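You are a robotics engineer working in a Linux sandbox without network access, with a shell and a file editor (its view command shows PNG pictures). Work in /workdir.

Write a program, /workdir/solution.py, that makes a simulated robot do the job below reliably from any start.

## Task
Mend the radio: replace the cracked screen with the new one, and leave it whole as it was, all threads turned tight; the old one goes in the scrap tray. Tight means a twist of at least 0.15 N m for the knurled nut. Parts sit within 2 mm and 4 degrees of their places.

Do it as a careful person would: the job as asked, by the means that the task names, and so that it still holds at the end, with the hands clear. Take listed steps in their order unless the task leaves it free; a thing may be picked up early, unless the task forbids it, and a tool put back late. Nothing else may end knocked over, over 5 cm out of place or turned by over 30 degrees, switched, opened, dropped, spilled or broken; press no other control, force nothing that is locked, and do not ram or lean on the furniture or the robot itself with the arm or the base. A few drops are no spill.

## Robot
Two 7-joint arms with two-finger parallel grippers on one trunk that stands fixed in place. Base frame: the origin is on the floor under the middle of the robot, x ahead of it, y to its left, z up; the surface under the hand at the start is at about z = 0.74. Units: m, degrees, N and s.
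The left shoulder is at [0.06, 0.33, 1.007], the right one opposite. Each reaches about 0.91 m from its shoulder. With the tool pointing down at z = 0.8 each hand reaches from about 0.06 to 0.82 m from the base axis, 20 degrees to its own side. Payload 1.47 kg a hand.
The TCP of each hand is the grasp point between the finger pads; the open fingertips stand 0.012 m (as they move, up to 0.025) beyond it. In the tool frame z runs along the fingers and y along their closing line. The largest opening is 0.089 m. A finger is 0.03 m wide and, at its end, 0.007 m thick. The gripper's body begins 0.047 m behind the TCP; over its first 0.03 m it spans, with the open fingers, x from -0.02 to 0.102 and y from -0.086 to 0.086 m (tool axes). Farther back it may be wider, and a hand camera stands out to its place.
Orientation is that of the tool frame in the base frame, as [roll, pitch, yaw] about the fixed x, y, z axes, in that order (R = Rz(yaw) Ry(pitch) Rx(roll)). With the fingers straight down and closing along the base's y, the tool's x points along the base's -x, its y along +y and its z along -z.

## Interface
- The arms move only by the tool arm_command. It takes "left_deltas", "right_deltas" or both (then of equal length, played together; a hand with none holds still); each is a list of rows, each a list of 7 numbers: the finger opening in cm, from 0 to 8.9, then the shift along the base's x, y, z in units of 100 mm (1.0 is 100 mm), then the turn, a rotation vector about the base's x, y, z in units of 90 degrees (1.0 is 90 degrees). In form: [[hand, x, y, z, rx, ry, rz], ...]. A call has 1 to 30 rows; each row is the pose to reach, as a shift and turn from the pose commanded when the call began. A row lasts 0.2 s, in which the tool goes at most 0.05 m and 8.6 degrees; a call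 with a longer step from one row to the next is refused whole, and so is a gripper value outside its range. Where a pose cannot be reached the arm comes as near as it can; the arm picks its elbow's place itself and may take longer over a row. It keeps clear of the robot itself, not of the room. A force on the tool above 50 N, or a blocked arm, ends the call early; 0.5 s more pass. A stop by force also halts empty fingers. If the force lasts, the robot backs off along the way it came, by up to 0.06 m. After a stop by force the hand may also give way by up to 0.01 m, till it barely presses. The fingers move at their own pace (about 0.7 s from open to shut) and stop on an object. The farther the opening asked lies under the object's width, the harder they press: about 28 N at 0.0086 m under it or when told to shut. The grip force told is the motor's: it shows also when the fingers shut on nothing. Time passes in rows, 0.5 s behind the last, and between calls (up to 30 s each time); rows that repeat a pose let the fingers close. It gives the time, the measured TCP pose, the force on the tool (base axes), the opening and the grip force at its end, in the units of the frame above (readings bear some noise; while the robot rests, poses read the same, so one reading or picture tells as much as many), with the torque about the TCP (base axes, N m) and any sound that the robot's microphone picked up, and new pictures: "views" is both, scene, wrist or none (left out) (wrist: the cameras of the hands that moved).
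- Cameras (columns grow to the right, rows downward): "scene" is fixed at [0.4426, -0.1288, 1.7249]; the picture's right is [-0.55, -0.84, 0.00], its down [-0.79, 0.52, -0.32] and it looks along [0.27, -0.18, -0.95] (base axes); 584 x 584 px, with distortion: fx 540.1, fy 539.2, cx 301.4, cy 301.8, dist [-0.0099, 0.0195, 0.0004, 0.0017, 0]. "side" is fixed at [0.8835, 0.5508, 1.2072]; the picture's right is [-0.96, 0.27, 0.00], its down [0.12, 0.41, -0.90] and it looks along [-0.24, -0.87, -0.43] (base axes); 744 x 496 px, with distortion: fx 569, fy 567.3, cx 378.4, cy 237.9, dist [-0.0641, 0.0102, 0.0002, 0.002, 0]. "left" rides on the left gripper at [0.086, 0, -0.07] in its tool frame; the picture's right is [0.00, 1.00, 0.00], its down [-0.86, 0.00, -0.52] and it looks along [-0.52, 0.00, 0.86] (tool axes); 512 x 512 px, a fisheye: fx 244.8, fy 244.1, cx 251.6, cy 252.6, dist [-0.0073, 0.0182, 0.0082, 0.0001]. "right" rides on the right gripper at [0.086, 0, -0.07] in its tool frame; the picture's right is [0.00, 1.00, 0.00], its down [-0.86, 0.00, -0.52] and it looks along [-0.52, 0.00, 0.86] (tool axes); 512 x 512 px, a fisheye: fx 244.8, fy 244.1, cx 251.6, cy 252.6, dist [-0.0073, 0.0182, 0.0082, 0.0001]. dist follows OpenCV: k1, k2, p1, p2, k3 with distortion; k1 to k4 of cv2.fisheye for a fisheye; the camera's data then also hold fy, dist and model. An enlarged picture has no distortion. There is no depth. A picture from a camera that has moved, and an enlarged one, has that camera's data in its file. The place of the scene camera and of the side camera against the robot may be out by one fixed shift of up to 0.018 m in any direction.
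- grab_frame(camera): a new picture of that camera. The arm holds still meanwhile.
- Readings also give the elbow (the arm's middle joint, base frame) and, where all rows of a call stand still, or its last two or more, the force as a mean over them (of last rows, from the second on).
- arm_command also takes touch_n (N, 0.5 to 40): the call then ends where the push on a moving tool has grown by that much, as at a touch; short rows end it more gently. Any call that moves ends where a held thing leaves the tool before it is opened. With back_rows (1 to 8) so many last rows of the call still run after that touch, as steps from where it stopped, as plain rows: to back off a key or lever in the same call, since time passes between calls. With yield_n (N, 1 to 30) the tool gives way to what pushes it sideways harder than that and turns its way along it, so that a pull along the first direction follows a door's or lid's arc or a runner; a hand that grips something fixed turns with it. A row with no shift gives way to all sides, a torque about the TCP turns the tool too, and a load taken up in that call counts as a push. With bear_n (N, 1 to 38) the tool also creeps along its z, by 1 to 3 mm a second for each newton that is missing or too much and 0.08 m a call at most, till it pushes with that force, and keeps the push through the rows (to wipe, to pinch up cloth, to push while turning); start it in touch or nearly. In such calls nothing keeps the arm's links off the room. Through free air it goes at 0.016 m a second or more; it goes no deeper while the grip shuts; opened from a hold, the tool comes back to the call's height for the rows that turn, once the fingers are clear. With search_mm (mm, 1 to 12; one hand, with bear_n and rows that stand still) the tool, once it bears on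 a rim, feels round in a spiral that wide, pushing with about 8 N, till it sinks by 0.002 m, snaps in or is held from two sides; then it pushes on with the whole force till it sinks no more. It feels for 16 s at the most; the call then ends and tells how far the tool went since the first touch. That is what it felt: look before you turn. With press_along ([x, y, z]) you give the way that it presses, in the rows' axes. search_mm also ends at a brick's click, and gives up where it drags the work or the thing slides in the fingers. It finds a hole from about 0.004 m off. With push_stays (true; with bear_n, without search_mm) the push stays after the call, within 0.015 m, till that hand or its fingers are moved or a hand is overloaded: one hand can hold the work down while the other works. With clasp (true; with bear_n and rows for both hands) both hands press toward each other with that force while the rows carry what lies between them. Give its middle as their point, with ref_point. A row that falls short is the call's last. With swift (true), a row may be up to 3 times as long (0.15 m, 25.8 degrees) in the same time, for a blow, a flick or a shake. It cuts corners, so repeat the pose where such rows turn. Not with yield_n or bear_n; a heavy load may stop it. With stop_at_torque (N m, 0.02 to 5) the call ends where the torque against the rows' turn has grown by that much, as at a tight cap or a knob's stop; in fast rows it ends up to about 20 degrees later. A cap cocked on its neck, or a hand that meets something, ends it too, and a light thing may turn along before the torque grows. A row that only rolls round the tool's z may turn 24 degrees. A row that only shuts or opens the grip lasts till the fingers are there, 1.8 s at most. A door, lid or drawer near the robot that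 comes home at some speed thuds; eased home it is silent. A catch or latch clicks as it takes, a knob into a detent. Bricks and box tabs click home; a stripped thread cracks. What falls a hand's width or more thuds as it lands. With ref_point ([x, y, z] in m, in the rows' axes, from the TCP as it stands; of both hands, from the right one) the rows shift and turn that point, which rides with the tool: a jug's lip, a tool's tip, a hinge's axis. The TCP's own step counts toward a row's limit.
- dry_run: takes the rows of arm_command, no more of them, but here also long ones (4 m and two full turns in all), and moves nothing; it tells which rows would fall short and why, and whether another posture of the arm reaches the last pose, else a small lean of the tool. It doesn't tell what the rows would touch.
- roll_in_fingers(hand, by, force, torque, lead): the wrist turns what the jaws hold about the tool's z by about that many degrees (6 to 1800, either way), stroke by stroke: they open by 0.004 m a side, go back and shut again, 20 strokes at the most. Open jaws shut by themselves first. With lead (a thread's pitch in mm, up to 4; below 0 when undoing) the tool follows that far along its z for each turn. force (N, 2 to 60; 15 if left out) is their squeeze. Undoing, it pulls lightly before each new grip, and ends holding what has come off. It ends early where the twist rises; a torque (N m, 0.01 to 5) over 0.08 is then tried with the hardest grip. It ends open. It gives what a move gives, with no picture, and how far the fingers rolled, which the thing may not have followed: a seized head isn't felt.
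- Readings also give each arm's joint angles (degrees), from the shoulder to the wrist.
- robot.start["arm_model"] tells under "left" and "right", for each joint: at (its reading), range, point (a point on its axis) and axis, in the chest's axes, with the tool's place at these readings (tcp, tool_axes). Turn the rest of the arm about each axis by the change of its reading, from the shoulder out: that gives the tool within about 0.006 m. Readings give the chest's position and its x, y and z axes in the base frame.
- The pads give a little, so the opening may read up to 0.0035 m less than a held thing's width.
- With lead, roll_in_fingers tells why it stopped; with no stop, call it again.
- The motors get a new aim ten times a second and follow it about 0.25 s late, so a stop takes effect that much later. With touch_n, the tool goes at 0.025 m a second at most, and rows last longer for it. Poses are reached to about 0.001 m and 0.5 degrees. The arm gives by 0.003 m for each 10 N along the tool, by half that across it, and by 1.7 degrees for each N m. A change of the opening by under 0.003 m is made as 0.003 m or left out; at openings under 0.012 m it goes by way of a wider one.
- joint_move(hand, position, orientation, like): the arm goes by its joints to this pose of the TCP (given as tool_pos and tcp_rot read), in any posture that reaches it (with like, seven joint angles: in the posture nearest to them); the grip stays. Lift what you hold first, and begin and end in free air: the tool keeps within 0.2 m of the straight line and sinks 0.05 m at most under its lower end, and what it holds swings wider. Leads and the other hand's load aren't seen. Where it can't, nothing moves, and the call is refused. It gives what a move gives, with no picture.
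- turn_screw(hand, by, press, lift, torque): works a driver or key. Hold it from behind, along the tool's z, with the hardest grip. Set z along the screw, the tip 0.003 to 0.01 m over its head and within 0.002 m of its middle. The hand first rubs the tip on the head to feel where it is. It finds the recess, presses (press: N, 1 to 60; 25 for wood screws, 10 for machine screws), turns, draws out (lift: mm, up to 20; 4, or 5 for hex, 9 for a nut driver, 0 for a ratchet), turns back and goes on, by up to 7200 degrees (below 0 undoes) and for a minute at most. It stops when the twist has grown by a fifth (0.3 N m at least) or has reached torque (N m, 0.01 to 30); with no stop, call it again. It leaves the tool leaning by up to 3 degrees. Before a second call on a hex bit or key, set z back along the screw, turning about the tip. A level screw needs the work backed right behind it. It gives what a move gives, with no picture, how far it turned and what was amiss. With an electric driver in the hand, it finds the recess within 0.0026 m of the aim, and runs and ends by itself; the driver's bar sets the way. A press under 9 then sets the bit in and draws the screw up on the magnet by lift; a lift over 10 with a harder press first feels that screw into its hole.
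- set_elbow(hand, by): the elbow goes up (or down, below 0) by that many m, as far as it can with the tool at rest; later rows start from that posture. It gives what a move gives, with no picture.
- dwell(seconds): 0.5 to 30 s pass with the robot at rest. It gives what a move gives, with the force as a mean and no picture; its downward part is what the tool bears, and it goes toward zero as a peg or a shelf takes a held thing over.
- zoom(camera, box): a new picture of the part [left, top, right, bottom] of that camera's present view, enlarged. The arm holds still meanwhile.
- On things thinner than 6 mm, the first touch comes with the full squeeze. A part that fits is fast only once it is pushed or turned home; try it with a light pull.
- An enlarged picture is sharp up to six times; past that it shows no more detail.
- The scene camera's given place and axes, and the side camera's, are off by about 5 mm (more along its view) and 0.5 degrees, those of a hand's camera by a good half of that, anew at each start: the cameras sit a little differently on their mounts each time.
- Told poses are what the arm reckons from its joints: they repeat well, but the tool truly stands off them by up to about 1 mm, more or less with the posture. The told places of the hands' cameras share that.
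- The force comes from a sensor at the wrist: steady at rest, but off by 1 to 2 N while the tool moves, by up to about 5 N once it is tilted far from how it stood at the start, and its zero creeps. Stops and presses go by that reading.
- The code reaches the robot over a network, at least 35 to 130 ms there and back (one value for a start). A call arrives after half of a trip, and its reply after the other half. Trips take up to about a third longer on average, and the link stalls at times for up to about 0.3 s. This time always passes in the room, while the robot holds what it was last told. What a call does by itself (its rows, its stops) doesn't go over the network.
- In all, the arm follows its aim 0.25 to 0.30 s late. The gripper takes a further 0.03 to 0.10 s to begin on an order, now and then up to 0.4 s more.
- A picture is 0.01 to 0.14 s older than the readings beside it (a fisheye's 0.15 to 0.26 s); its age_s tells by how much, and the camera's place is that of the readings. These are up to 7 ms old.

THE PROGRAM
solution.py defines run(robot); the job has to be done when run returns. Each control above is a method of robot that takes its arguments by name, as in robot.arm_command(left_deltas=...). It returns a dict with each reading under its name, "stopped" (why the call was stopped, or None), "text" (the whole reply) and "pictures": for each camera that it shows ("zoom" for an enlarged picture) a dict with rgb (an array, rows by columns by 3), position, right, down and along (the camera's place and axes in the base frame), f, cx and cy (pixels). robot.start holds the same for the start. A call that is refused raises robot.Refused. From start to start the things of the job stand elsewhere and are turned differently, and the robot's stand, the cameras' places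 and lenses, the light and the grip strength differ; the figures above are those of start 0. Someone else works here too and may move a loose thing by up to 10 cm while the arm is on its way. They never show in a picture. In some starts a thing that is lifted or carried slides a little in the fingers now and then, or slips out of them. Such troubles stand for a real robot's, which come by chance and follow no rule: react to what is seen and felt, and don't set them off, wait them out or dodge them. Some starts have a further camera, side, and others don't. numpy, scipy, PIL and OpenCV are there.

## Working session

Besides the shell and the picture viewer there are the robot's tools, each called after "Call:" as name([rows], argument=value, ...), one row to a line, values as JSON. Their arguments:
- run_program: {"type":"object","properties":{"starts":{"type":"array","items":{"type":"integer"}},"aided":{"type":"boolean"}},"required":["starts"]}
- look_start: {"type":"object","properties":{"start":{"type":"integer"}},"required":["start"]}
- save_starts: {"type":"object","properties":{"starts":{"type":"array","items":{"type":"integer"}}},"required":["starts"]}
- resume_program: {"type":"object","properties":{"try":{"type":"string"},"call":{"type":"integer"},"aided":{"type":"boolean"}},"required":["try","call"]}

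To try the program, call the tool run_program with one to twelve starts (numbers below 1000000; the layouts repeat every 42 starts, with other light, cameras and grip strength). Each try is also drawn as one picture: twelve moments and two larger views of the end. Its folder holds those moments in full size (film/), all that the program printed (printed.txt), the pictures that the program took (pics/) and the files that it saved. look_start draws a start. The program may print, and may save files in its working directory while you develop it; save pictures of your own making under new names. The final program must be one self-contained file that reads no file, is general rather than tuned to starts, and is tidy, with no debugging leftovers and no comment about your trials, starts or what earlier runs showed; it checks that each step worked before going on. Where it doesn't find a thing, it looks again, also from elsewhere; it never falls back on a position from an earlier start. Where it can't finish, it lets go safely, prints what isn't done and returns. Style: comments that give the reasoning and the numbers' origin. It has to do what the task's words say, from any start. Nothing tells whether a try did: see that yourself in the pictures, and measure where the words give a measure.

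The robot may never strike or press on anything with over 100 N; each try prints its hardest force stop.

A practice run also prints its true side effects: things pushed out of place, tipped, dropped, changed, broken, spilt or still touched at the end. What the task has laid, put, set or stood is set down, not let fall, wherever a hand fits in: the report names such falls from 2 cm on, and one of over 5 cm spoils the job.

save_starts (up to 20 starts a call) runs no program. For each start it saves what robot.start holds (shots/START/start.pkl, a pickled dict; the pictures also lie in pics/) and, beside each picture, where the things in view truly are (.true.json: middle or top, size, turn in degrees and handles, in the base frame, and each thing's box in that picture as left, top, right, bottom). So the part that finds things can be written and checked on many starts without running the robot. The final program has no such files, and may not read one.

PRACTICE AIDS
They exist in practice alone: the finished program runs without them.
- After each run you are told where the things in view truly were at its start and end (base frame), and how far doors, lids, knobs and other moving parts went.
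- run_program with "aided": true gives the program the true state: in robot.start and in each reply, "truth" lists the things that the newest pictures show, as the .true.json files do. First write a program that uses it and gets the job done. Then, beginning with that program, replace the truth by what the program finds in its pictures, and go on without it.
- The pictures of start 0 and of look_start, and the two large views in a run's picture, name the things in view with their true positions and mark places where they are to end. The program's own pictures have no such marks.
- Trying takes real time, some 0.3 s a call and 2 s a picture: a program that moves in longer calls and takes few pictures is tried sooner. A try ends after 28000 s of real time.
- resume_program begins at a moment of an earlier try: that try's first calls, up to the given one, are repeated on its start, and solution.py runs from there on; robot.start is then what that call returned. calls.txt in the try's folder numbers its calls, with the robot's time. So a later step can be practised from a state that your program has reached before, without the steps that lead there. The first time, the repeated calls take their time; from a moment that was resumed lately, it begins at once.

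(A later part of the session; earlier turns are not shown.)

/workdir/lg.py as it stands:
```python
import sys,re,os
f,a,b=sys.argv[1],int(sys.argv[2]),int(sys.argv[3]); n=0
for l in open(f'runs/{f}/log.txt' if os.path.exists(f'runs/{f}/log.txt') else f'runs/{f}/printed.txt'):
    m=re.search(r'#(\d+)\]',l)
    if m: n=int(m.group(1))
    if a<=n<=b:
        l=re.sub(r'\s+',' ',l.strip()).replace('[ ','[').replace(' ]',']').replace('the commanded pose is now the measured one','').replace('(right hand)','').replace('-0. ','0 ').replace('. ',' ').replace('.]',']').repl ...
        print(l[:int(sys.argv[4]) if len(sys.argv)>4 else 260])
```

```bash
cd /workdir && sed -n 1,330p src/c_job.py
```

```text
# ---------------------------------------------------------------- the things and how they are held

PITCH = 1 * MM
THREAD = 2100  # a nut runs for nearly six turns between its seat and the plain tip of its stud
STROKE = 300  # of the last joint's 350 degrees
TIGHT = 0.2  # N m: the 0.15 asked for, and a third more for the sensor's error
AREA = (0.6, -0.1), (0.4, 0.65)  # the middle and the half sizes of the table's part that is searched


class Thing:
    """`pose` is where it was last seen or put, and `spot` a place on the mat that is kept free for it."""

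    def __init__(self, name, shape):
        self.name, self.shape = name, shape
        self.pose = self.spot = None
        self.fitted = self.lost = False

    def heights(self):
        return [TABLE]


class Part(Thing):
    """A part of the radio. All in mm: its `seat` there, how far over that it first meets its guides (`entry`), the
    `block` that the fingers take (at `grip_y`), and how far over its underside the fingertips stay (`tips`).

    `yaws` are the camera's directions in the grasps that leave room for the fingers in the radio."""

    def __init__(self, name, shape, seat, entry, block, tips, yaws, grip_y=0, fitted=True):
        super().__init__(name, shape)
        self.home, self.block = pose(*np.array(seat) * MM), np.array(block) * MM
        self.entry, self.tips, self.grip_y = entry * MM, tips * MM, grip_y * MM
        self.yaws, self.fitted = yaws, fitted
        self.turned = 0  # how far a nut is undone

    @property
    def seat(self):
        return self.home @ pose(z=PITCH * np.clip(self.turned, 0, THREAD) / 360)

    def heights(self):
        """Where its underside may be: in its seat, on the table or, after a fall, on top of anything."""
        if self.lost:
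            return TABLE + np.arange(0, BODY.size[2], 15 * MM)
        return [TABLE + self.fitted * self.seat[2, 3]]

    def grasp(self, yaw, tilt):
        """The tool's pose in the part's axes; tilted fingers are raised, since one of their corners dips."""
        return hand(0, self.grip_y, self.tips + 0.01 * np.sin(np.radians(tilt)), yaw, tilt) @ pose(z=-TIP)

    def width(self, grasp):
        return norm(grasp[:2, 1] * self.block)


class Job:
    def __init__(self, robot):
        self.robot, readings = robot, dict(robot.start)
        self.arms = self.right, self.left = Arm(robot, readings, 'right'), Arm(robot, readings, 'left')
        self.parked = set()
        self.body, self.tray = Thing('radio', BODY), Thing('scrap tray', TRAY)
        self.nuts = [Part(f'{side} nut', NUT, (x, -50, 42), 5, (24.3, 24.3), 4, range(0, 360, 30))
                     for side, x in (('left', -64), ('right', 64))]
        self.plate = Part('face plate', PLATE, (0, 0, 26), 13, (14.1, 22), 20, (90, -90), grip_y=4)
        self.frame = Part('screen frame', FRAME, (0, -46, 26), 14, (65, 45), 3, (0, 180))
        self.old, self.new = (Part(name, SCREEN, (0, -46, 21), 5, (52, 31.8), 8, (0, 180), fitted=fitted)
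                              for name, fitted in (('cracked screen', True), ('new screen', False)))
        self.parts = [*self.nuts, self.plate, self.frame, self.old, self.new]
        self.things = [self.body, self.tray, *self.parts]
        self.ground = grid(*AREA, TABLE, 5 * MM)
        self.mat = np.zeros(self.ground.shape[:2], bool)
        for view in (View(robot.start['pictures']['scene']), self.right.first_view, self.left.first_view):
            self.note_mat(view)

    # ------------------------------------------------------------ room to work

    def park(self, arm):
        """Takes the hand up and aside, out of the other's way and of the scene camera's view of the things."""
        if arm not in self.parked:
            place = 0.33, 0.45 * arm.sense, 1.05
            arm.go(hand(*place, arm.outward(pose(*place)) + np.clip(arm.sense * arm.wrist, -140, 140)))
            self.parked.add(arm)

    def use(self, arm):
        self.park(self.left if arm is self.right else self.right)
        self.parked.discard(arm)
        return arm

    def note_mat(self, view):
        self.mat |= view.colours(self.ground) == 'mat'
        return view

    def away_from(self, T):
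        return norm((self.ground - T[:3, 3])[..., :2], axis=-1)

    def free_spot(self, part, near, usable):
        """The place nearest to `near` with bare mat round it, of those that are usable.

        It should leave 3 cm round the part and room for the gripper (8.5 cm); each cm less counts as 10 cm of way."""
        mat = cv2.medianBlur(self.mat.astype(np.uint8), 3)
        room = cv2.distanceTransform(np.pad(mat, 1), cv2.DIST_L2, 5)[1:-1, 1:-1] * 5 * MM
        for thing in self.things:
            for T in (None if thing.fitted else thing.pose, thing.spot):
                if thing is not part and T is not None:
                    room = np.minimum(room, self.away_from(T) - thing.shape.radius)
        want = max(part.shape.radius + 0.03, 0.085)
        cost, enough = self.away_from(near) + 10 * np.maximum(want - room, 0), room > want - 0.03
        for place in self.ground[enough][cost[enough].argsort()]:
            if usable(pose(*place)):
                return pose(*place)
        raise Trouble(f'there is no free place for the {part.name}')

    # ------------------------------------------------------------ finding things

    def twin_at(self, thing, T):
        """Whether T is the known place of the other nut or screen."""
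        return any(other is not thing and other.shape is thing.shape and other.pose is not None
                   and distance(other.pose, T) < thing.shape.size[2] for other in self.parts)

    def sight(self, arm, thing, guess, half):
        """Fits the thing within `half` of the guess, in an enlarged picture from where the hand is."""
        shape, view = thing.shape, arm.view(thing.shape, guess, half)
        fits = [recognise(view, shape, level(guess, z), half) for z in thing.heights()]
        if thing.lost:  # it may lean on something; the tilt of a small thing is unsure by up to 10 degrees from here
            fits = [fit_askew(view, shape, T, 10) for _, T in sorted(fits, key=lambda found: -found[0])[:3]]
        return best_of((support, T) for support, T in fits
                       if not self.twin_at(thing, T) and not (thing is self.new and cracked(view, T)))

    def suggested(self, view, thing, centre, half):
        """Places in a wide picture that have the thing's colour and outline, and that pass a look from afar.

        The hand doesn't go near them before that, as some are drawings on the instruction sheet, which it could hit."""
        roughs = [rough for z in thing.heights()[::2]
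                  for rough in candidates(self.note_mat(view), thing.shape, z, centre, half, 4)]
        tried = []
        for score, rough in sorted(roughs, key=lambda found: -found[0]):
            if score > 0.25 and not self.twin_at(thing, rough) and all(distance(rough, T) > 0.04 for T in tried):
                tried.append(rough)
                self.use(self.right).go(self.right.vantage(rough))
                support, T = self.sight(self.right, thing, rough, 0.04)
                if support > LIKELY:
                    yield T

    def guesses(self, thing):
        """Where the thing may be: where it was, within a good 10 cm of that, and then anywhere on the table."""
        arm = self.right
        if thing.pose is not None:
            last = level(thing.pose, np.median(thing.heights()))
            yield last
            self.use(arm).go(arm.vantage(last))
            yield from self.suggested(arm.view(), thing, last[:2, 3], (0.14, 0.14))
        for each in self.arms:
            self.park(each)
        yield from self.suggested(View(self.robot.grab_frame(camera='scene')['pictures']['scene']), thing, *AREA)
        for middle in product((0.7, 0.45), (-0.45, -0.1, 0.25)):
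            self.use(arm).go(arm.vantage(pose(*middle, TABLE)))
            yield from self.suggested(arm.view(), thing, middle, (0.2, 0.22))

    def look(self, thing, T):
        """Looks closely at where the thing is thought to be. Returns its pose, or None if it isn't there.

        A thing that shows over 1 cm off may be cut by the picture's edge, and is looked at again."""
        for _ in range(3):
            arm = next((arm for arm in self.arms if arm.viewpoint(thing.shape, T) is not None), None)
            if arm is None:
                break
            self.use(arm).go(arm.viewpoint(thing.shape, T))
            guess, (support, T) = T, self.sight(arm, thing, T, 0.03)
            if support < LIKELY / 2:
                break
            if distance(T, guess) < 0.01:
                return T if support > (SURE if thing in self.nuts else LIKELY) else None  # a nut has few edges
        return None

    def find(self, thing):
        for guess in self.guesses(thing):
            T = self.look(thing, guess)
            if T is not None:
                thing.pose = T
                return T
        raise Trouble(f'the {thing.name} is nowhere to be seen')

    def radio_face(self):
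        """What shows of the radio, and where that sits on its body."""
        return (self.plate, self.plate.seat) if self.plate.fitted else (self.body, np.eye(4))

    def place_radio(self, T):
        self.body.pose = T
        for part in self.parts:
            if part.fitted:
                part.pose = T @ part.seat

    def find_radio(self):
        face, seat = self.radio_face()
        self.place_radio(self.find(face) @ inv(seat))

    def locate(self, part):
        if part.fitted:
            self.find_radio()
        else:
            self.find(part)

    def confirm(self, arm, thing):
        """The thing's pose measured once more, from where the hand hovers: someone may have moved it meanwhile."""
        view = arm.view(thing.shape, thing.pose)
        support, T = (partial(fit_askew, doubt=5) if thing.lost else refit)(view, thing.shape, thing.pose)
        if support < LIKELY:
            raise Trouble(f'the {thing.name} is not where it should be')
        return T

    def confirm_radio(self, arm):
        face, seat = self.radio_face()
        self.place_radio(self.confirm(arm, face) @ inv(seat))

    def calibrate(self):
        """Finds the radio, and from four pictures of it the true seat of the right hand's camera."""
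        self.find_radio()
        arm, sightings, plate = self.use(self.right), [], level(self.plate.pose, *self.plate.heights())
        outward = arm.outward(plate)
        for turn, back in ((-110, 0), (0, 0.06), (0, 0), (110, 0)):
            places = [moved(hand(*plate[:3, 3], outward + turn), apply(pose(yaw=outward), [-more, 0, 0.15]))
                      for more in back + np.arange(0, 0.2, 0.01)]
            arm.go(next(filter(arm.reaches, places), places[-1]))
            view = arm.view(PLATE, plate)
            _, rough = fit(view, PLATE, plate, UNTILTED, (8, 6, 4))
            support, seen = fit(view, PLATE, rough, (5, 5, 5, 1, 1, 1), NEAR)
            if support < LIKELY:
                raise Trouble('the radio is not where it should be')
            sightings.append((view.camera, seen))
            self.note_mat(arm.view())
        mount, misfit = camera_seat(sightings, plate[2, 3])
        if misfit > 5:
            raise Trouble('the pictures of the radio disagree')
        arm.mount = mount

    def survey(self):
        """Finds the other things, and keeps the nearest large place for the face plate before the nuts take it."""
        self.find(self.tray)
        self.find(self.new)
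        turn = pose(yaw=yaw_of(self.body.pose))
        self.plate.spot = self.free_spot(self.plate, self.body.pose,
                                         lambda T: bool(self.grasps(self.right, self.plate, [T @ turn], 0)))

    # ------------------------------------------------------------ taking and setting down

    @staticmethod
    def grasps(arm, part, places, most_tilt, turns=(0,)):
        """The grasps with which the arm reaches the part at all these places, the least tilted and turned first."""
        ahead = arm.outward(places[0]) - yaw_of(places[0])
        options = (part.grasp(yaw + turn, tilt) for tilt, turn in product(range(0, most_tilt + 1, 5), turns)
                   for yaw in sorted(part.yaws, key=lambda yaw: abs(wrap(yaw + turn - ahead))))
        return [grasp for grasp in options if all(arm.serves(grasp, T) for T in places)]

    def clashes(self, part, grasp):
        """How many points of other things the open hand would come down on, by over 3 mm, at a loose part."""
        if part.fitted:
            return 0
        tops = np.concatenate([apply(thing.pose, thing.shape.tops) for thing in self.things
                               if thing is not part and thing.pose is not None]) - 3 * MM * UP
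        boxes = hand_boxes(part.pose @ grasp, part.width(grasp) + ROOM)
        return sum((abs(apply(inv(T), tops) - (low + high) / 2) < (high - low) / 2).all(1).sum()
                   for T, low, high in boxes)

    def pick(self, arm, part, grasp):
        self.use(arm).open_for(part.width(grasp))
        arm.go(arm.above(part.pose @ grasp))
        part.pose = self.confirm(arm, part)
        arm.go(arm.above(part.pose @ grasp))
        if not arm.lower(part.pose @ grasp, 5, 5 * MM):
            raise Trouble(f'something is in the way of the fingers at the {part.name}')
        arm.shut_on(part)
        arm.hold(part)
        self.measure_hold(arm)

    def pick_anyhow(self, part):
        """Picks the part up with whichever hand and grasp clears the other things best. Returns that arm."""
        options = [(arm, grasp) for most_tilt, arm in product((20, 55), self.arms)
                   for grasp in self.grasps(arm, part, [part.pose], most_tilt, (0,) if part.fitted else (0, 90))]
        if not options:
            raise Trouble(f'the {part.name} is out of reach')
        arm, grasp = min(options, key=lambda option: self.clashes(part, option[1]))
        self.pick(arm, part, grasp)
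        return arm

    @staticmethod
    def measure_hold(arm):
        """Measures how the part lies in the fingers, since it may have slid. Returns whether that worked."""
        shape, expected = arm.part.shape, arm.tool @ arm.held
        doubt = np.degrees(0.8 * MM / shape.radius)  # a fit is good for that much at the corners
        support, T = fit_askew(arm.view(shape, expected, past_part=False), shape, expected, doubt)
        if support > LIKELY:
            arm.held = inv(arm.tool) @ T
        return support > LIKELY

    def set_down(self, arm, T):
        part = arm.part
        arm.go(arm.above(T @ inv(arm.held)))
        sure = self.measure_hold(arm)
        tool = T @ inv(arm.held)
        arm.go(arm.above(tool))
        arm.feel_down(tool, 12 * MM, 2.5)
        part.spot = None
        if sure and arm.tool[2, 3] > tool[2, 3] + 10 * MM:  # more than it slides, and less than any thing's height
            self.mat[self.away_from(T) < part.shape.radius] = False
            raise Trouble(f'the {part.name} met something on its way down')
        arm.let_go()
        part.pose, part.lost = T, not sure
        arm.move(arm.above(arm.aim), step=0.02)

    def set_aside(self, arm):
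        part, grasp = arm.part, inv(arm.held)
        turn = pose(yaw=yaw_of(arm.tool @ arm.held))
        near = arm.tool if part.spot is None else part.spot
        self.set_down(arm, self.free_spot(part, near, lambda T: arm.serves(grasp, T @ turn)) @ turn)

    def relay(self, part, taker, near):
        """Lays the part where `taker` gets it with an upright hand, and as near to `near` as that allows."""
        arm = self.pick_anyhow(part)
        grasp = inv(arm.held)

        def lying(T):
            T = T @ pose(yaw=taker.outward(T) - part.yaws[0])
            return min((T, T @ pose(yaw=180)), key=lambda P: abs(wrap(yaw_of(P @ grasp) - arm.outward(P))))

        def usable(T):
            return arm.serves(grasp, lying(T)) and bool(self.grasps(taker, part, [lying(T)], 0))

        self.set_down(arm, lying(self.free_spot(part, near, usable)))
        self.find(part)

    def in_tray(self, T):
```

```bash
cd /workdir && sed -n 330,600p src/c_job.py; ls; ls runs 2>/dev/null | tail -30
```

```text
    def in_tray(self, T):
        """Whether T lies on the tray's floor (124 x 94 mm, 4 mm up), with room for half a small part round it."""
        return (abs(apply(inv(self.tray.pose), T[:3, 3])) < [0.052, 0.037, 0.009]).all()

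    def rescue(self, part):
        """Finds a part that has fallen and, unless it lies flat on the mat or on its own stud, puts it on the mat."""
        if part in self.nuts:  # on its stud it may be fast already, and would take the radio along
            self.find_radio()
        T = self.find(part)
        if part in self.nuts and self.plate.fitted and distance(T, self.body.pose @ part.seat) < 4 * MM:
            part.fitted, part.lost = True, False
        elif abs(T[2, 3] - TABLE) < 2.5 * MM and lean(T, np.eye(4)) < 5 and not self.in_tray(T):
            part.lost = False
        else:
            self.set_aside(self.pick_anyhow(part))

    def free_hands(self):
        for arm in self.arms:
            if arm.part:
                self.set_aside(arm)
            elif arm.opening == 0:
                arm.open()

    def recover(self):
        """Brings about the state that every step begins from: empty hands, and each part in its seat or on the mat."""
        self.free_hands()
        for part in self.parts:
            if part.lost:
                self.rescue(part)

    # ------------------------------------------------------------ the nuts

    def on_nut(self, nut, yaw):
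        return self.body.pose @ nut.seat @ nut.grasp(yaw - yaw_of(self.body.pose), 0)

    def grip_nut(self, nut, wrist):
        """Takes a nut on its stud, with the last joint wound to this angle so that a whole stroke is free."""
        self.find_radio()
        arm = self.use(self.right)
        arm.open_for(nut.block[0])
        arm.go(arm.above(self.on_nut(nut, arm.outward(nut.pose))))
        arm.wind(wrist)
        self.confirm_radio(arm)
        tool = self.on_nut(nut, yaw_of(arm.aim))
        arm.go(arm.above(tool))
        if not arm.lower(tool, 5, 5 * MM):
            raise Trouble(f'something is in the way of the fingers at the {nut.name}')
        arm.shut_on(nut)
        return arm

    def regrip(self, arm, nut, degrees):
        """Rolls back for another stroke, and follows the nut along its thread."""
        arm.open()
        arm.roll(degrees)
        arm.move(self.on_nut(nut, yaw_of(arm.aim)))
        arm.shut_on(nut)

    @staticmethod
    def lift_nut(arm, nut):
        nut.turned, nut.pose = THREAD, arm.tool @ inv(nut.grasp(0, 0))
        arm.hold(nut)
        arm.wind(0)

    def unscrew(self, nut):
        if not nut.fitted:
            return
        arm = self.grip_nut(nut, 140)
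        for _ in range(2 * THREAD // STROKE):
            arm.roll(STROKE)
            nut.turned += STROKE
            if nut.turned >= THREAD and not arm.tug():
                self.lift_nut(arm, nut)
                self.set_aside(arm)
                return
            self.regrip(arm, nut, -STROKE)
        raise Trouble(f'the {nut.name} does not come off')

    def catch_thread(self, arm, nut):
        """The first stroke, under a light push since the shutting fingers lift a loose nut by up to 2 mm."""
        arm.lower(moved(arm.aim, -4 * MM * UP), 3, 2 * MM)
        arm.rise(-MM)
        arm.roll(-STROKE)
        if not arm.tug():
            self.lift_nut(arm, nut)
            raise Trouble(f'the {nut.name} did not catch its thread')
        nut.turned = THREAD - STROKE
        self.regrip(arm, nut, STROKE)

    def screw_on(self, nut):
        """Runs the nut down till the twist rises, then goes on in small steps and reads the twist at rest each time."""
        self.install(nut)
        arm = self.grip_nut(nut, -140)
        if nut.turned >= THREAD:
            self.catch_thread(arm, nut)
        room, firm, feel = STROKE, 0, 0
        while firm < 2:
            if nut.turned < -3 * STROKE:
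                nut.turned = 0
                raise Trouble(f'the {nut.name} does not come tight')
            if room < 6:
                self.regrip(arm, nut, STROKE - room)
                room = STROKE
            before = yaw_of(arm.aim)
            if feel:  # a stop comes late and lets the twist off; 8 steps take that up again, or show it was false
                arm.roll(-6)
                twist = arm.read('moment')[2] - arm.idle_twist
                firm += twist >= TIGHT
                feel = 8 if twist > TIGHT / 2 else feel - 1
            elif arm.roll(-room, 23.9 if nut.turned > 3 * STROKE else 12, stop_at_torque=TIGHT):
                feel = 8
            turn = (before - yaw_of(arm.aim) + 20) % 360 - 20
            room, nut.turned = room - turn, nut.turned - turn
        arm.open()
        if nut.turned > 3 * STROKE:  # the thread may catch up to a turn early or late, but no more
            self.unscrew(nut)
            raise Trouble(f'the {nut.name} jammed on its way down')

    # ------------------------------------------------------------ the other parts

    def remove(self, part):
        if part.fitted:
            self.find_radio()
            self.set_aside(self.pick_anyhow(part))

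    def bin_place(self, arm, grasp):
        """How the screen is to lie on the tray's floor, 4 mm up, so that the hand points straight out from its arm."""
        return pose(*self.tray.pose[:2, 3], TABLE + 4 * MM, arm.outward(self.tray.pose) - yaw_of(grasp))

    def bin_grasp(self, arm):
        """A grasp that gets the cracked screen into the tray, or None. In the radio there is no room to tilt."""
        screen = self.old
        options = [grasp for grasp in self.grasps(arm, screen, [screen.pose], 0 if screen.fitted else 55)
                   if arm.serves(grasp, self.bin_place(arm, grasp))]
        return min(options, key=partial(self.clashes, screen), default=None)

    def scrap(self):
        screen, tray = self.old, self.tray
        self.find(tray)
        self.locate(screen)
        if self.in_tray(screen.pose):
            return
        # The right hand gets 0.72 m out with little tilt; beyond that the nearer arm carries it.
        arm = min(self.arms, key=lambda arm: max(distance(arm.shoulder, tray.pose), 0.72))
        if self.bin_grasp(arm) is None or screen.fitted and arm is self.left:
            self.relay(screen, arm, tray.pose)
        grasp = self.bin_grasp(arm)
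        if grasp is None:
            raise Trouble('the scrap tray is out of reach')
        self.pick(arm, screen, grasp)
        arm.go(arm.above(self.bin_place(arm, inv(arm.held)) @ inv(arm.held)))
        tray.pose = self.confirm(arm, tray)
        self.set_down(arm, self.bin_place(arm, inv(arm.held)))
        if not self.in_tray(self.find(screen)):
            raise Trouble('the cracked screen does not show in the tray')

    def fitting_grasp(self, part):
        """A clear grasp for the right hand and the part's place in the radio's axes, turned least; or None.

        The hand stays upright so as to clear the sticks; only the plate's high lug allows some tilt."""
        places = [part.seat @ pose(yaw=yaw) for yaw in range(0, 360, part.shape.period or 30)]
        places.sort(key=lambda place: angle(self.body.pose @ place, part.pose))
        for place in places:
            for grasp in self.grasps(self.right, part, [part.pose, self.body.pose @ place], 15 * (part is self.plate)):
                if not self.clashes(part, grasp):
                    return grasp, place
        return None

    def install(self, part):
        if part.fitted:
            return
        arm = self.right
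        self.find_radio()
        self.find(part)
        if self.fitting_grasp(part) is None:
            self.relay(part, arm, self.body.pose)
        choice = self.fitting_grasp(part)
        if choice is None:
            raise Trouble(f'the hand cannot take the {part.name} to its seat')
        grasp, place = choice
        self.pick(arm, part, grasp)

        # The seats leave about 0.5 mm of play, which is also the arm's scatter: after a miss, it tries all round.
        for shift in [STILL, *(apply(arm.tool @ pose(yaw=yaw), [MM, 0, 0]) - arm.tool[:3, 3]
                               for yaw in (180, 0, 120, -120, 60, -60))]:
            if self.insert(arm, place, shift):
                break
        else:
            raise Trouble(f'the {part.name} does not go into its seat')
        arm.let_go()

        # Till it has been seen in its seat, it counts as fallen.
        part.pose, part.lost = self.body.pose @ place, True
        arm.move(arm.above(arm.aim), step=0.02)
        seen = self.confirm(arm, part)
        if distance(seen, part.pose) > 3 * MM or lean(seen, part.pose) > (10 if part in self.nuts else 4):
            raise Trouble(f'the {part.name} does not sit in its seat')
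        part.fitted, part.lost = True, False

    def insert(self, arm, place, shift):
        """Measures the radio and the held part, and lowers that into its place. Returns whether it went home."""
        part = arm.part
        hover = arm.above(self.body.pose @ place @ inv(arm.held))
        arm.go(hover @ pose(-0.1 * (part is self.plate)))  # the plate would hide the radio
        self.confirm_radio(arm)
        seat = moved(self.body.pose @ place, shift)
        arm.go(arm.above(seat @ inv(arm.held)))
        if not self.measure_hold(arm):
            raise Trouble(f'the {part.name} cannot be made out in the fingers')
        tool = seat @ inv(arm.held)
        arm.go(arm.above(tool))
        arm.feel_down(tool, part.entry + 4 * MM, 3)

        # A chamfer feels like a rim at first, but gives way to a push: 4 mm of the arm's give make about 6 N.
        last, left = np.inf, (arm.tool - tool)[2, 3]
        while 2 * MM < left < min(last - MM, part.entry + 3 * MM):
            arm.move(moved(tool, UP * max(left - 4 * MM, 0)), step=MM, rest=2)
            last, left = left, (arm.tool - tool)[2, 3]
        if left <= 2 * MM:
            return True
        arm.move(moved(arm.aim, UP * (arm.tool - arm.aim)[2, 3]))
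        return part in self.nuts and arm.tug()  # one that has slid down in the fingers is home sooner

    # ------------------------------------------------------------ the whole job

    def steps(self):
        yield 'find the radio', self.calibrate
        yield 'find the scrap tray and the new screen', self.survey
        for nut in self.nuts:
            yield f'unscrew the {nut.name}', partial(self.unscrew, nut)
        for part in (self.plate, self.frame):
            yield f'take out the {part.name}', partial(self.remove, part)
        yield 'put the cracked screen in the scrap tray', self.scrap
        for part in (self.new, self.frame, self.plate):
            yield f'fit the {part.name}', partial(self.install, part)
        for nut in self.nuts:
            yield f'screw the {nut.name} on tight', partial(self.screw_on, nut)
        yield 'see that the cracked screen still lies in the tray', self.scrap

    def attempt(self, name, *actions):
        """Does the actions in turn, and begins again after trouble, up to six times. Returns whether they got done."""
        for _ in range(6):
            try:
                for action in actions:
                    action()
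                return True
            except (Trouble, self.robot.Refused) as trouble:
                print(f'{name}: {trouble}')
        return False

    def withdraw(self, arm):
        """Parks the arm. What it could not set aside, it first lowers onto whatever is under it."""
        if arm.part:
            arm.lower(moved(arm.aim, UP * (TABLE - arm.aim[2, 3])), 3, 2 * MM)
            arm.let_go()
        self.park(arm)


def run(robot):
    job = Job(robot)
    steps = list(job.steps())
    while steps and job.attempt(steps[0][0], job.recover, steps[0][1]):
        print(f'done: {steps.pop(0)[0]}')
    job.attempt('free the hands', job.free_hands)
    for arm in job.arms:
        job.attempt(f'take the {arm.side} hand away', partial(job.withdraw, arm))
    print('not done: ' + '; '.join(name for name, _ in steps) if steps else 'the radio is mended')
build.sh
dev
lg.py
mont.py
old
pics
runs
shots
solution.py
src
start0
tab.py
v
017_start0
018_start0
018_start11
019_start0
020_start0
020_start1
020_start11
020_start37
021_start0
022_start0
022_start10
022_start11
022_start22
022_start37
022_start5
023_start11
024_start11
025_start11
026_start100
026_start86
026_start87
026_start88
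026_start90
026_start91
026_start92
026_start93
026_start96
026_start97
026_start98
026_start99
```

```bash
cd /workdir/runs && for d in 026_*; do echo "== $d"; grep -v "^  " $d/log.txt | grep -v "^done"; echo "inserts: $(grep -c 'insert' $d/log.txt)"; grep -c "askew.*measure_hold<insert" $d/log.txt; done; ls 026_start86 | grep -v "^[fv][0-9]" | head -50
```

```text
== 026_start100
fit the screen frame: the fingers did not shut on the screen frame
the radio is mended
END clock 760.6 calls 468
inserts: 7
7
== 026_start86
the radio is mended
END clock 732.5 calls 458
inserts: 6
6
== 026_start87
the radio is mended
END clock 755.2 calls 451
inserts: 5
5
== 026_start88
the radio is mended
END clock 734.1 calls 446
inserts: 5
5
== 026_start90
put the cracked screen in the scrap tray: the cracked screen does not show in the tray
the radio is mended
END clock 735.2 calls 451
inserts: 5
5
== 026_start91
the radio is mended
END clock 764.8 calls 448
inserts: 5
5
== 026_start92
the radio is mended
END clock 715.6 calls 435
inserts: 5
5
== 026_start93
the radio is mended
END clock 756.5 calls 456
inserts: 5
5
== 026_start96
fit the screen frame: the fingers did not shut on the screen frame
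the radio is mended
END clock 723.9 calls 445
inserts: 5
5
== 026_start97
the radio is mended
END clock 776.9 calls 462
inserts: 6
6
== 026_start98
screw the left nut on tight: the fingers did not shut on the left nut
the radio is mended
END clock 733.7 calls 452
inserts: 5
5
== 026_start99
put the cracked screen in the scrap tray: the cracked screen does not show in the tray
the radio is mended
END clock 775.4 calls 457
inserts: 5
5
calls.txt
film
film.png
log.txt
pics
printed.txt
solution.py
spot0032.png
spot0082.png
spot0140.png
spot0157.png
spot0174.png
spot0193.png
state0000.pkl
state0020.pkl
state0032.pkl
state0090.pkl
state0148.pkl
state0165.pkl
state0182.pkl
state0222.pkl
state0245.pkl
state0267.pkl
state0289.pkl
state0364.pkl
state0452.pkl
state0457.pkl
state0458.pkl
```

```bash
cd /workdir/runs && for d in 026_*; do echo "== $d"; grep "roll 1 \[.* -6\. *\]" $d/log.txt | sed -E 's/.*\[ *([0-9.]+) #([0-9]+)\].*Mz ([-0-9.]+) .*/\2:\3/' | tr '\n' ' '; echo; done; tail -30 026_start86/printed.txt
```

```text
== 026_start100
371:0.31 372:0.22 460:0.25 461:0.29 
== 026_start86
362:0.25 363:0.3 450:0.24 451:0.27 
== 026_start87
368:0.21 369:0.29 443:0.24 444:0.28 
== 026_start88
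362:0.24 363:0.25 438:0.32 439:0.38 
== 026_start90
367:0.17 368:0.21 369:0.34 443:0.23 444:0.27 
== 026_start91
363:0.25 364:0.31 439:0.17 440:0.23 441:0.24 
== 026_start92
351:0.19 352:0.32 353:0.41 427:0.24 428:0.29 
== 026_start93
369:0.23 370:0.3 444:0.11 445:0.05 446:0.15 447:0.18 448:0.31 449:0.28 
== 026_start96
358:0.23 359:0.16 360:0.09 361:0.01 362:0.27 437:0.25 438:0.29 
== 026_start97
362:0.08 363:0.03 364:0.15 365:0.18 366:0.33 367:0.39 454:0.27 455:0.3 
== 026_start98
364:0.21 365:0.33 366:0.36 441:0.28 442:0.19 443:0.1 444:0.06 445:0.23 
== 026_start99
371:0.27 372:0.28 446:0.24 447:0.18 448:0.12 449:0.04 450:0.2 
the radio is mended
END clock 732.5 calls 458
```

```bash
cd /workdir && python lg.py 026_start96 345 366 260; python lg.py 026_start99 436 452 260
```

```text
[552.5 #345] r move 1 [4.13 0 0 -0.83 0 0 -0] -> [314.7 -46.3 812.4] [-179.9 0.0 -163.0] F [0.6 0.2 -0.6] Mz 0.0 w 0.0408 g 0.1 j 25 0 22 -149 |
[553.8 #346] r set_fingers 1 [0 0 0 0 0 0 0] -> [314.8 -46.3 811.4] [-179.9 0.0 -163.0] F [1.0 0.0 -0.4] Mz 0.0 w 0.0237 g 26.2 j 25 0 22 -148 |
[559.6 #347] r roll 26 [0 0 0 0 0 0 -300] {stop_at_torque: 0.2} -> [314.5 -46.2 810.8] [-179.8 0.2 -103.1] F [-1.3 1.8 -0.6] Mz 0.01 w 0.0237 g 25.7 j 23 0 24 151 |
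[560.6 #348] r set_fingers 1 [4.13 0 0 0 0 0 0] -> [314.6 -46 811.9] [-179.8 0.3 -103.1] F [0.4 0.3 -0.5] Mz 0.0 w 0.0411 g 0.1 j 23 0 24 151 |
[563.8 #349] r roll 13 [4.13 0 0 0 0 0 300] -> [314.6 -46.7 811.3] [-179.9 0.2 -163.0] F [0.7 0.2 -0.4] Mz -0.01 w 0.0411 g 0.0 j 24 0 23 -148 |
[564.6 #350] r move 1 [4.13 0 0 -0.83 0 0 -0] -> [314.7 -46.6 811.4] [-179.9 0.2 -163.2] F [0.6 0.2 -0.5] Mz -0.01 w 0.0411 g 0.1 j 24 0 23 -148 |
[565.8 #351] r set_fingers 1 [0 0 0 0 0 0 0] -> [314.7 -46.6 811.4] [-179.9 0.2 -163.2] F [0.5 0.0 -0.4] Mz -0.01 w 0.0247 g 25.7 j 24 0 23 -148 |
[571.6 #352] r roll 26 [0 0 0 0 0 0 -300] {stop_at_torque: 0.2} -> [314.6 -46.3 810.4] [179.9 0.2 -103.0] F [0.8 0.4 -0.7] Mz 0.0 w 0.0247 g 26.0 j 23 0 24 150 |
[572.6 #353] r set_fingers 1 [4.13 0 0 0 0 0 0] -> [314.5 -46.3 810.4] [179.9 0.2 -103.0] F [0.9 0.3 -0.6] Mz 0.01 w 0.0408 g 0.1 j 23 0 24 150 |
[575.9 #354] r roll 13 [4.13 0 0 0 0 0 300] -> [314.5 -46.4 811.2] [179.9 -0.1 -163.0] F [0.8 0.7 -0.3] Mz 0.0 w 0.0408 g 0.0 j 24 0 23 -149 |
[576.7 #355] r move 1 [4.13 0 0 -0.83 0 0 0] -> [314.5 -46.5 810.1] [179.9 -0.1 -163.0] F [0.7 0.5 -0.1] Mz 0.0 w 0.0408 g 0.1 j 24 0 23 -149 |
[577.7 #356] r set_fingers 1 [0 0 0 0 0 0 0] -> [314.4 -46.9 810.2] [180.0 -0.2 -163.0] F [0.2 -0.6 -0.2] Mz -0.01 w 0.0247 g 26.3 j 24 0 23 -149 |
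[579.9 #357] r roll 26 [0 0 0 0 0 0 -300] {stop_at_torque: 0.2} -> [314.3 -47.3 809.9] [-180.0 0.0 118.6] F [0.5 0.4 -0.5] Mz -0.12 w 0.0247 g 26.0 j 24 0 23 -70 | stopped in row 8 : the torque grew by the amount asked; 
[580.8 #358] r roll 1 [0 0 0 0 0 0 -6] -> [314.2 -47.1 809.9] [180.0 0.0 113.3] F [0.8 0.6 -0.4] Mz 0.23 w 0.0247 g 25.7 j 24 0 23 -65 |
[581.6 #359] r roll 1 [0 0 0 0 0 0 -6] -> [314.2 -47.1 809.8] [180.0 0.0 107.3] F [0.7 0.2 -0.3] Mz 0.16 w 0.0247 g 26.3 j 24 0 23 -59 |
[582.4 #360] r roll 1 [0 0 0 0 0 0 -6] -> [314.2 -47.1 809.8] [180.0 0.0 101.2] F [0.5 0.3 -0.3] Mz 0.09 w 0.0247 g 25.7 j 24 0 23 -53 |
[583.2 #361] r roll 1 [0 0 0 0 0 0 -6] -> [314.2 -47.1 809.8] [-180.0 0.0 94.8] F [0.4 0.0 -0.4] Mz 0.01 w 0.0239 g 25.8 j 24 0 23 -46 |
[584.0 #362] r roll 1 [0 0 0 0 0 0 -6] -> [314.2 -47 809.8] [180.0 0.0 89.5] F [0.8 0.2 -0.3] Mz 0.27 w 0.0237 g 25.8 j 24 0 23 -41 |
[585.0 #363] r set_fingers 1 [4.13 0 0 0 0 0 0] -> [314.2 -47 809.8] [-180.0 0.0 88.9] F [0.7 0.3 -0.3] Mz 0.0 w 0.0411 g 0.0 j 24 0 23 -40 |
done: screw the left nut on tight
[585.0 #363] step screw the right nut on tight
[586.2 #364] r move 3 [4.13 0 0 34.1 0 0 0] -> [314.2 -46.9 844.2] [-180.0 0.0 88.9] F [0.8 0.1 -0.6] Mz -0.01 w 0.0411 g 0.1 j 24 -5 23 -43 |
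[588.8 #365] r move 10 [4.13 53.49 -56.63 78 0 0 -52.3] -> [367.5 -103.8 922] [-179.8 -0.1 36.6] F [0.7 0.5 -0.5] Mz 0.0 w 0.0411 g 0.0 j 15 -14 19 -5 |
[588.8 #366] recog PLATE sight<look (378.5 -95.5 766.0 | 0.0 0.0 -75.6) d (0.1 -1.5 0.0 | 0.0 0.0 -1.0) q 1.00 pic 366
[739.5 #436] r set_fingers 1 [4.13 0 0 0 0 0 0] -> [667.4 -315 811.5] [179.8 0.1 -162.3] F [0.2 -0.3 -0.2] Mz 0.0 w 0.0408 g 0.1 j 43 54 -59 135 |
[742.7 #437] r roll 13 [4.13 0 0 0 0 0 300] -> [666.8 -315 811.4] [-180.0 0.3 138.0] F [0.6 -0.2 0.2] Mz 0.0 w 0.0408 g 0.1 j 8 36 -8 -140 |
[743.5 #438] r move 1 [4.13 0 0 -0.83 0 0 0] -> [667.5 -314.6 811.2] [180.0 0.3 137.8] F [0.0 -0.3 0.2] Mz 0.0 w 0.0408 g 0.0 j 8 36 -8 -140 |
[744.5 #439] r set_fingers 1 [0 0 0 0 0 0 0] -> [667.4 -314.7 811.2] [-179.9 0.3 137.7] F [-0.5 -0.5 0.3] Mz -0.01 w 0.0248 g 27.9 j 8 36 -8 -140 |
[750.3 #440] r roll 26 [0 0 0 0 0 0 -300] {stop_at_torque: 0.2} -> [666.2 -315.4 809.8] [179.9 -0.3 -162.6] F [-2.2 -2.9 0.2] Mz 0.02 w 0.0248 g 28.1 j 44 55 -60 135 |
[751.3 #441] r set_fingers 1 [4.13 0 0 0 0 0 0] -> [667.7 -314.7 811.2] [-179.9 0.2 -162.1] F [0.1 -0.6 -0.1] Mz 0.0 w 0.0408 g 0.0 j 44 55 -60 135 |
[754.5 #442] r roll 13 [4.13 0 0 0 0 0 300] -> [666.8 -315.9 811.4] [179.9 0.2 137.9] F [0.5 -0.6 0.5] Mz -0.01 w 0.0408 g 0.1 j 8 36 -8 -140 |
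[755.3 #443] r move 1 [4.13 0 0 -0.83 0 0 0] -> [666.6 -315.4 809.8] [179.9 0.1 137.6] F [0.2 -0.6 0.1] Mz 0.0 w 0.0408 g 0.1 j 8 36 -8 -140 |
[756.5 #444] r set_fingers 1 [0 0 0 0 0 0 0] -> [666.4 -315.1 809.9] [180.0 0.1 137.6] F [-1.3 -1.5 0.7] Mz -0.01 w 0.0248 g 27.6 j 8 36 -8 -140 |
[758.8 #445] r roll 26 [0 0 0 0 0 0 -300] {stop_at_torque: 0.2} -> [667.5 -314.9 809.6] [179.8 -0.2 56.6] F [0.3 -0.7 0.1] Mz -0.1 w 0.0248 g 27.4 j 20 38 -23 -66 | stopped in row 8 : the torque grew by the amount asked; 
[759.6 #446] r roll 1 [0 0 0 0 0.03 0.01 -6] -> [667.6 -314.9 809.6] [179.8 -0.2 51.4] F [-0.1 -0.7 0.0] Mz 0.24 w 0.0248 g 28.1 j 21 39 -24 -61 |
[760.4 #447] r roll 1 [0 0 0 0 0.03 0.01 -6] -> [667.8 -314.8 809.6] [179.8 -0.3 45.3] F [1.0 -0.8 0.3] Mz 0.18 w 0.0248 g 27.9 j 21 39 -25 -55 |
[761.3 #448] r roll 1 [0 0 0 0 0.03 0.01 -6] -> [667.8 -315 809.6] [179.9 -0.3 39.1] F [0.1 -0.7 0.1] Mz 0.12 w 0.0248 g 27.5 j 22 39 -26 -50 |
[762.1 #449] r roll 1 [0 0 0 0 0.03 0.01 -6] -> [667.8 -315.1 809.5] [179.9 -0.3 32.8] F [-0.1 -0.8 -0.1] Mz 0.04 w 0.0245 g 28.4 j 23 39 -27 -44 |
[763.0 #450] r roll 1 [0 0 0 0 0.03 0.01 -6] -> [667.9 -315.1 809.6] [179.9 -0.3 27.3] F [2.7 -1.0 -0.1] Mz 0.2 w 0.0241 g 27.6 j 23 40 -28 -39 |
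[764.0 #451] r set_fingers 1 [4.13 0 0 0 0 0 0] -> [667.4 -315.2 810] [180.0 -0.3 26.8] F [0.2 -0.2 -0.3] Mz -0.01 w 0.0411 g 0.0 j 24 40 -28 -39 |
done: screw the right nut on tight
[764.0 #451] step see that the cracked screen still lies in the tray
[765.2 #452] r move 3 [4.13 0 0 34.4 0 0 0] -> [666.9 -315.2 843.9] [179.9 -0.4 26.8] F [0.0 -0.4 -0.3] Mz -0.01 w 0.0411 g 0.0 j 24 36 -29 -37 |
```

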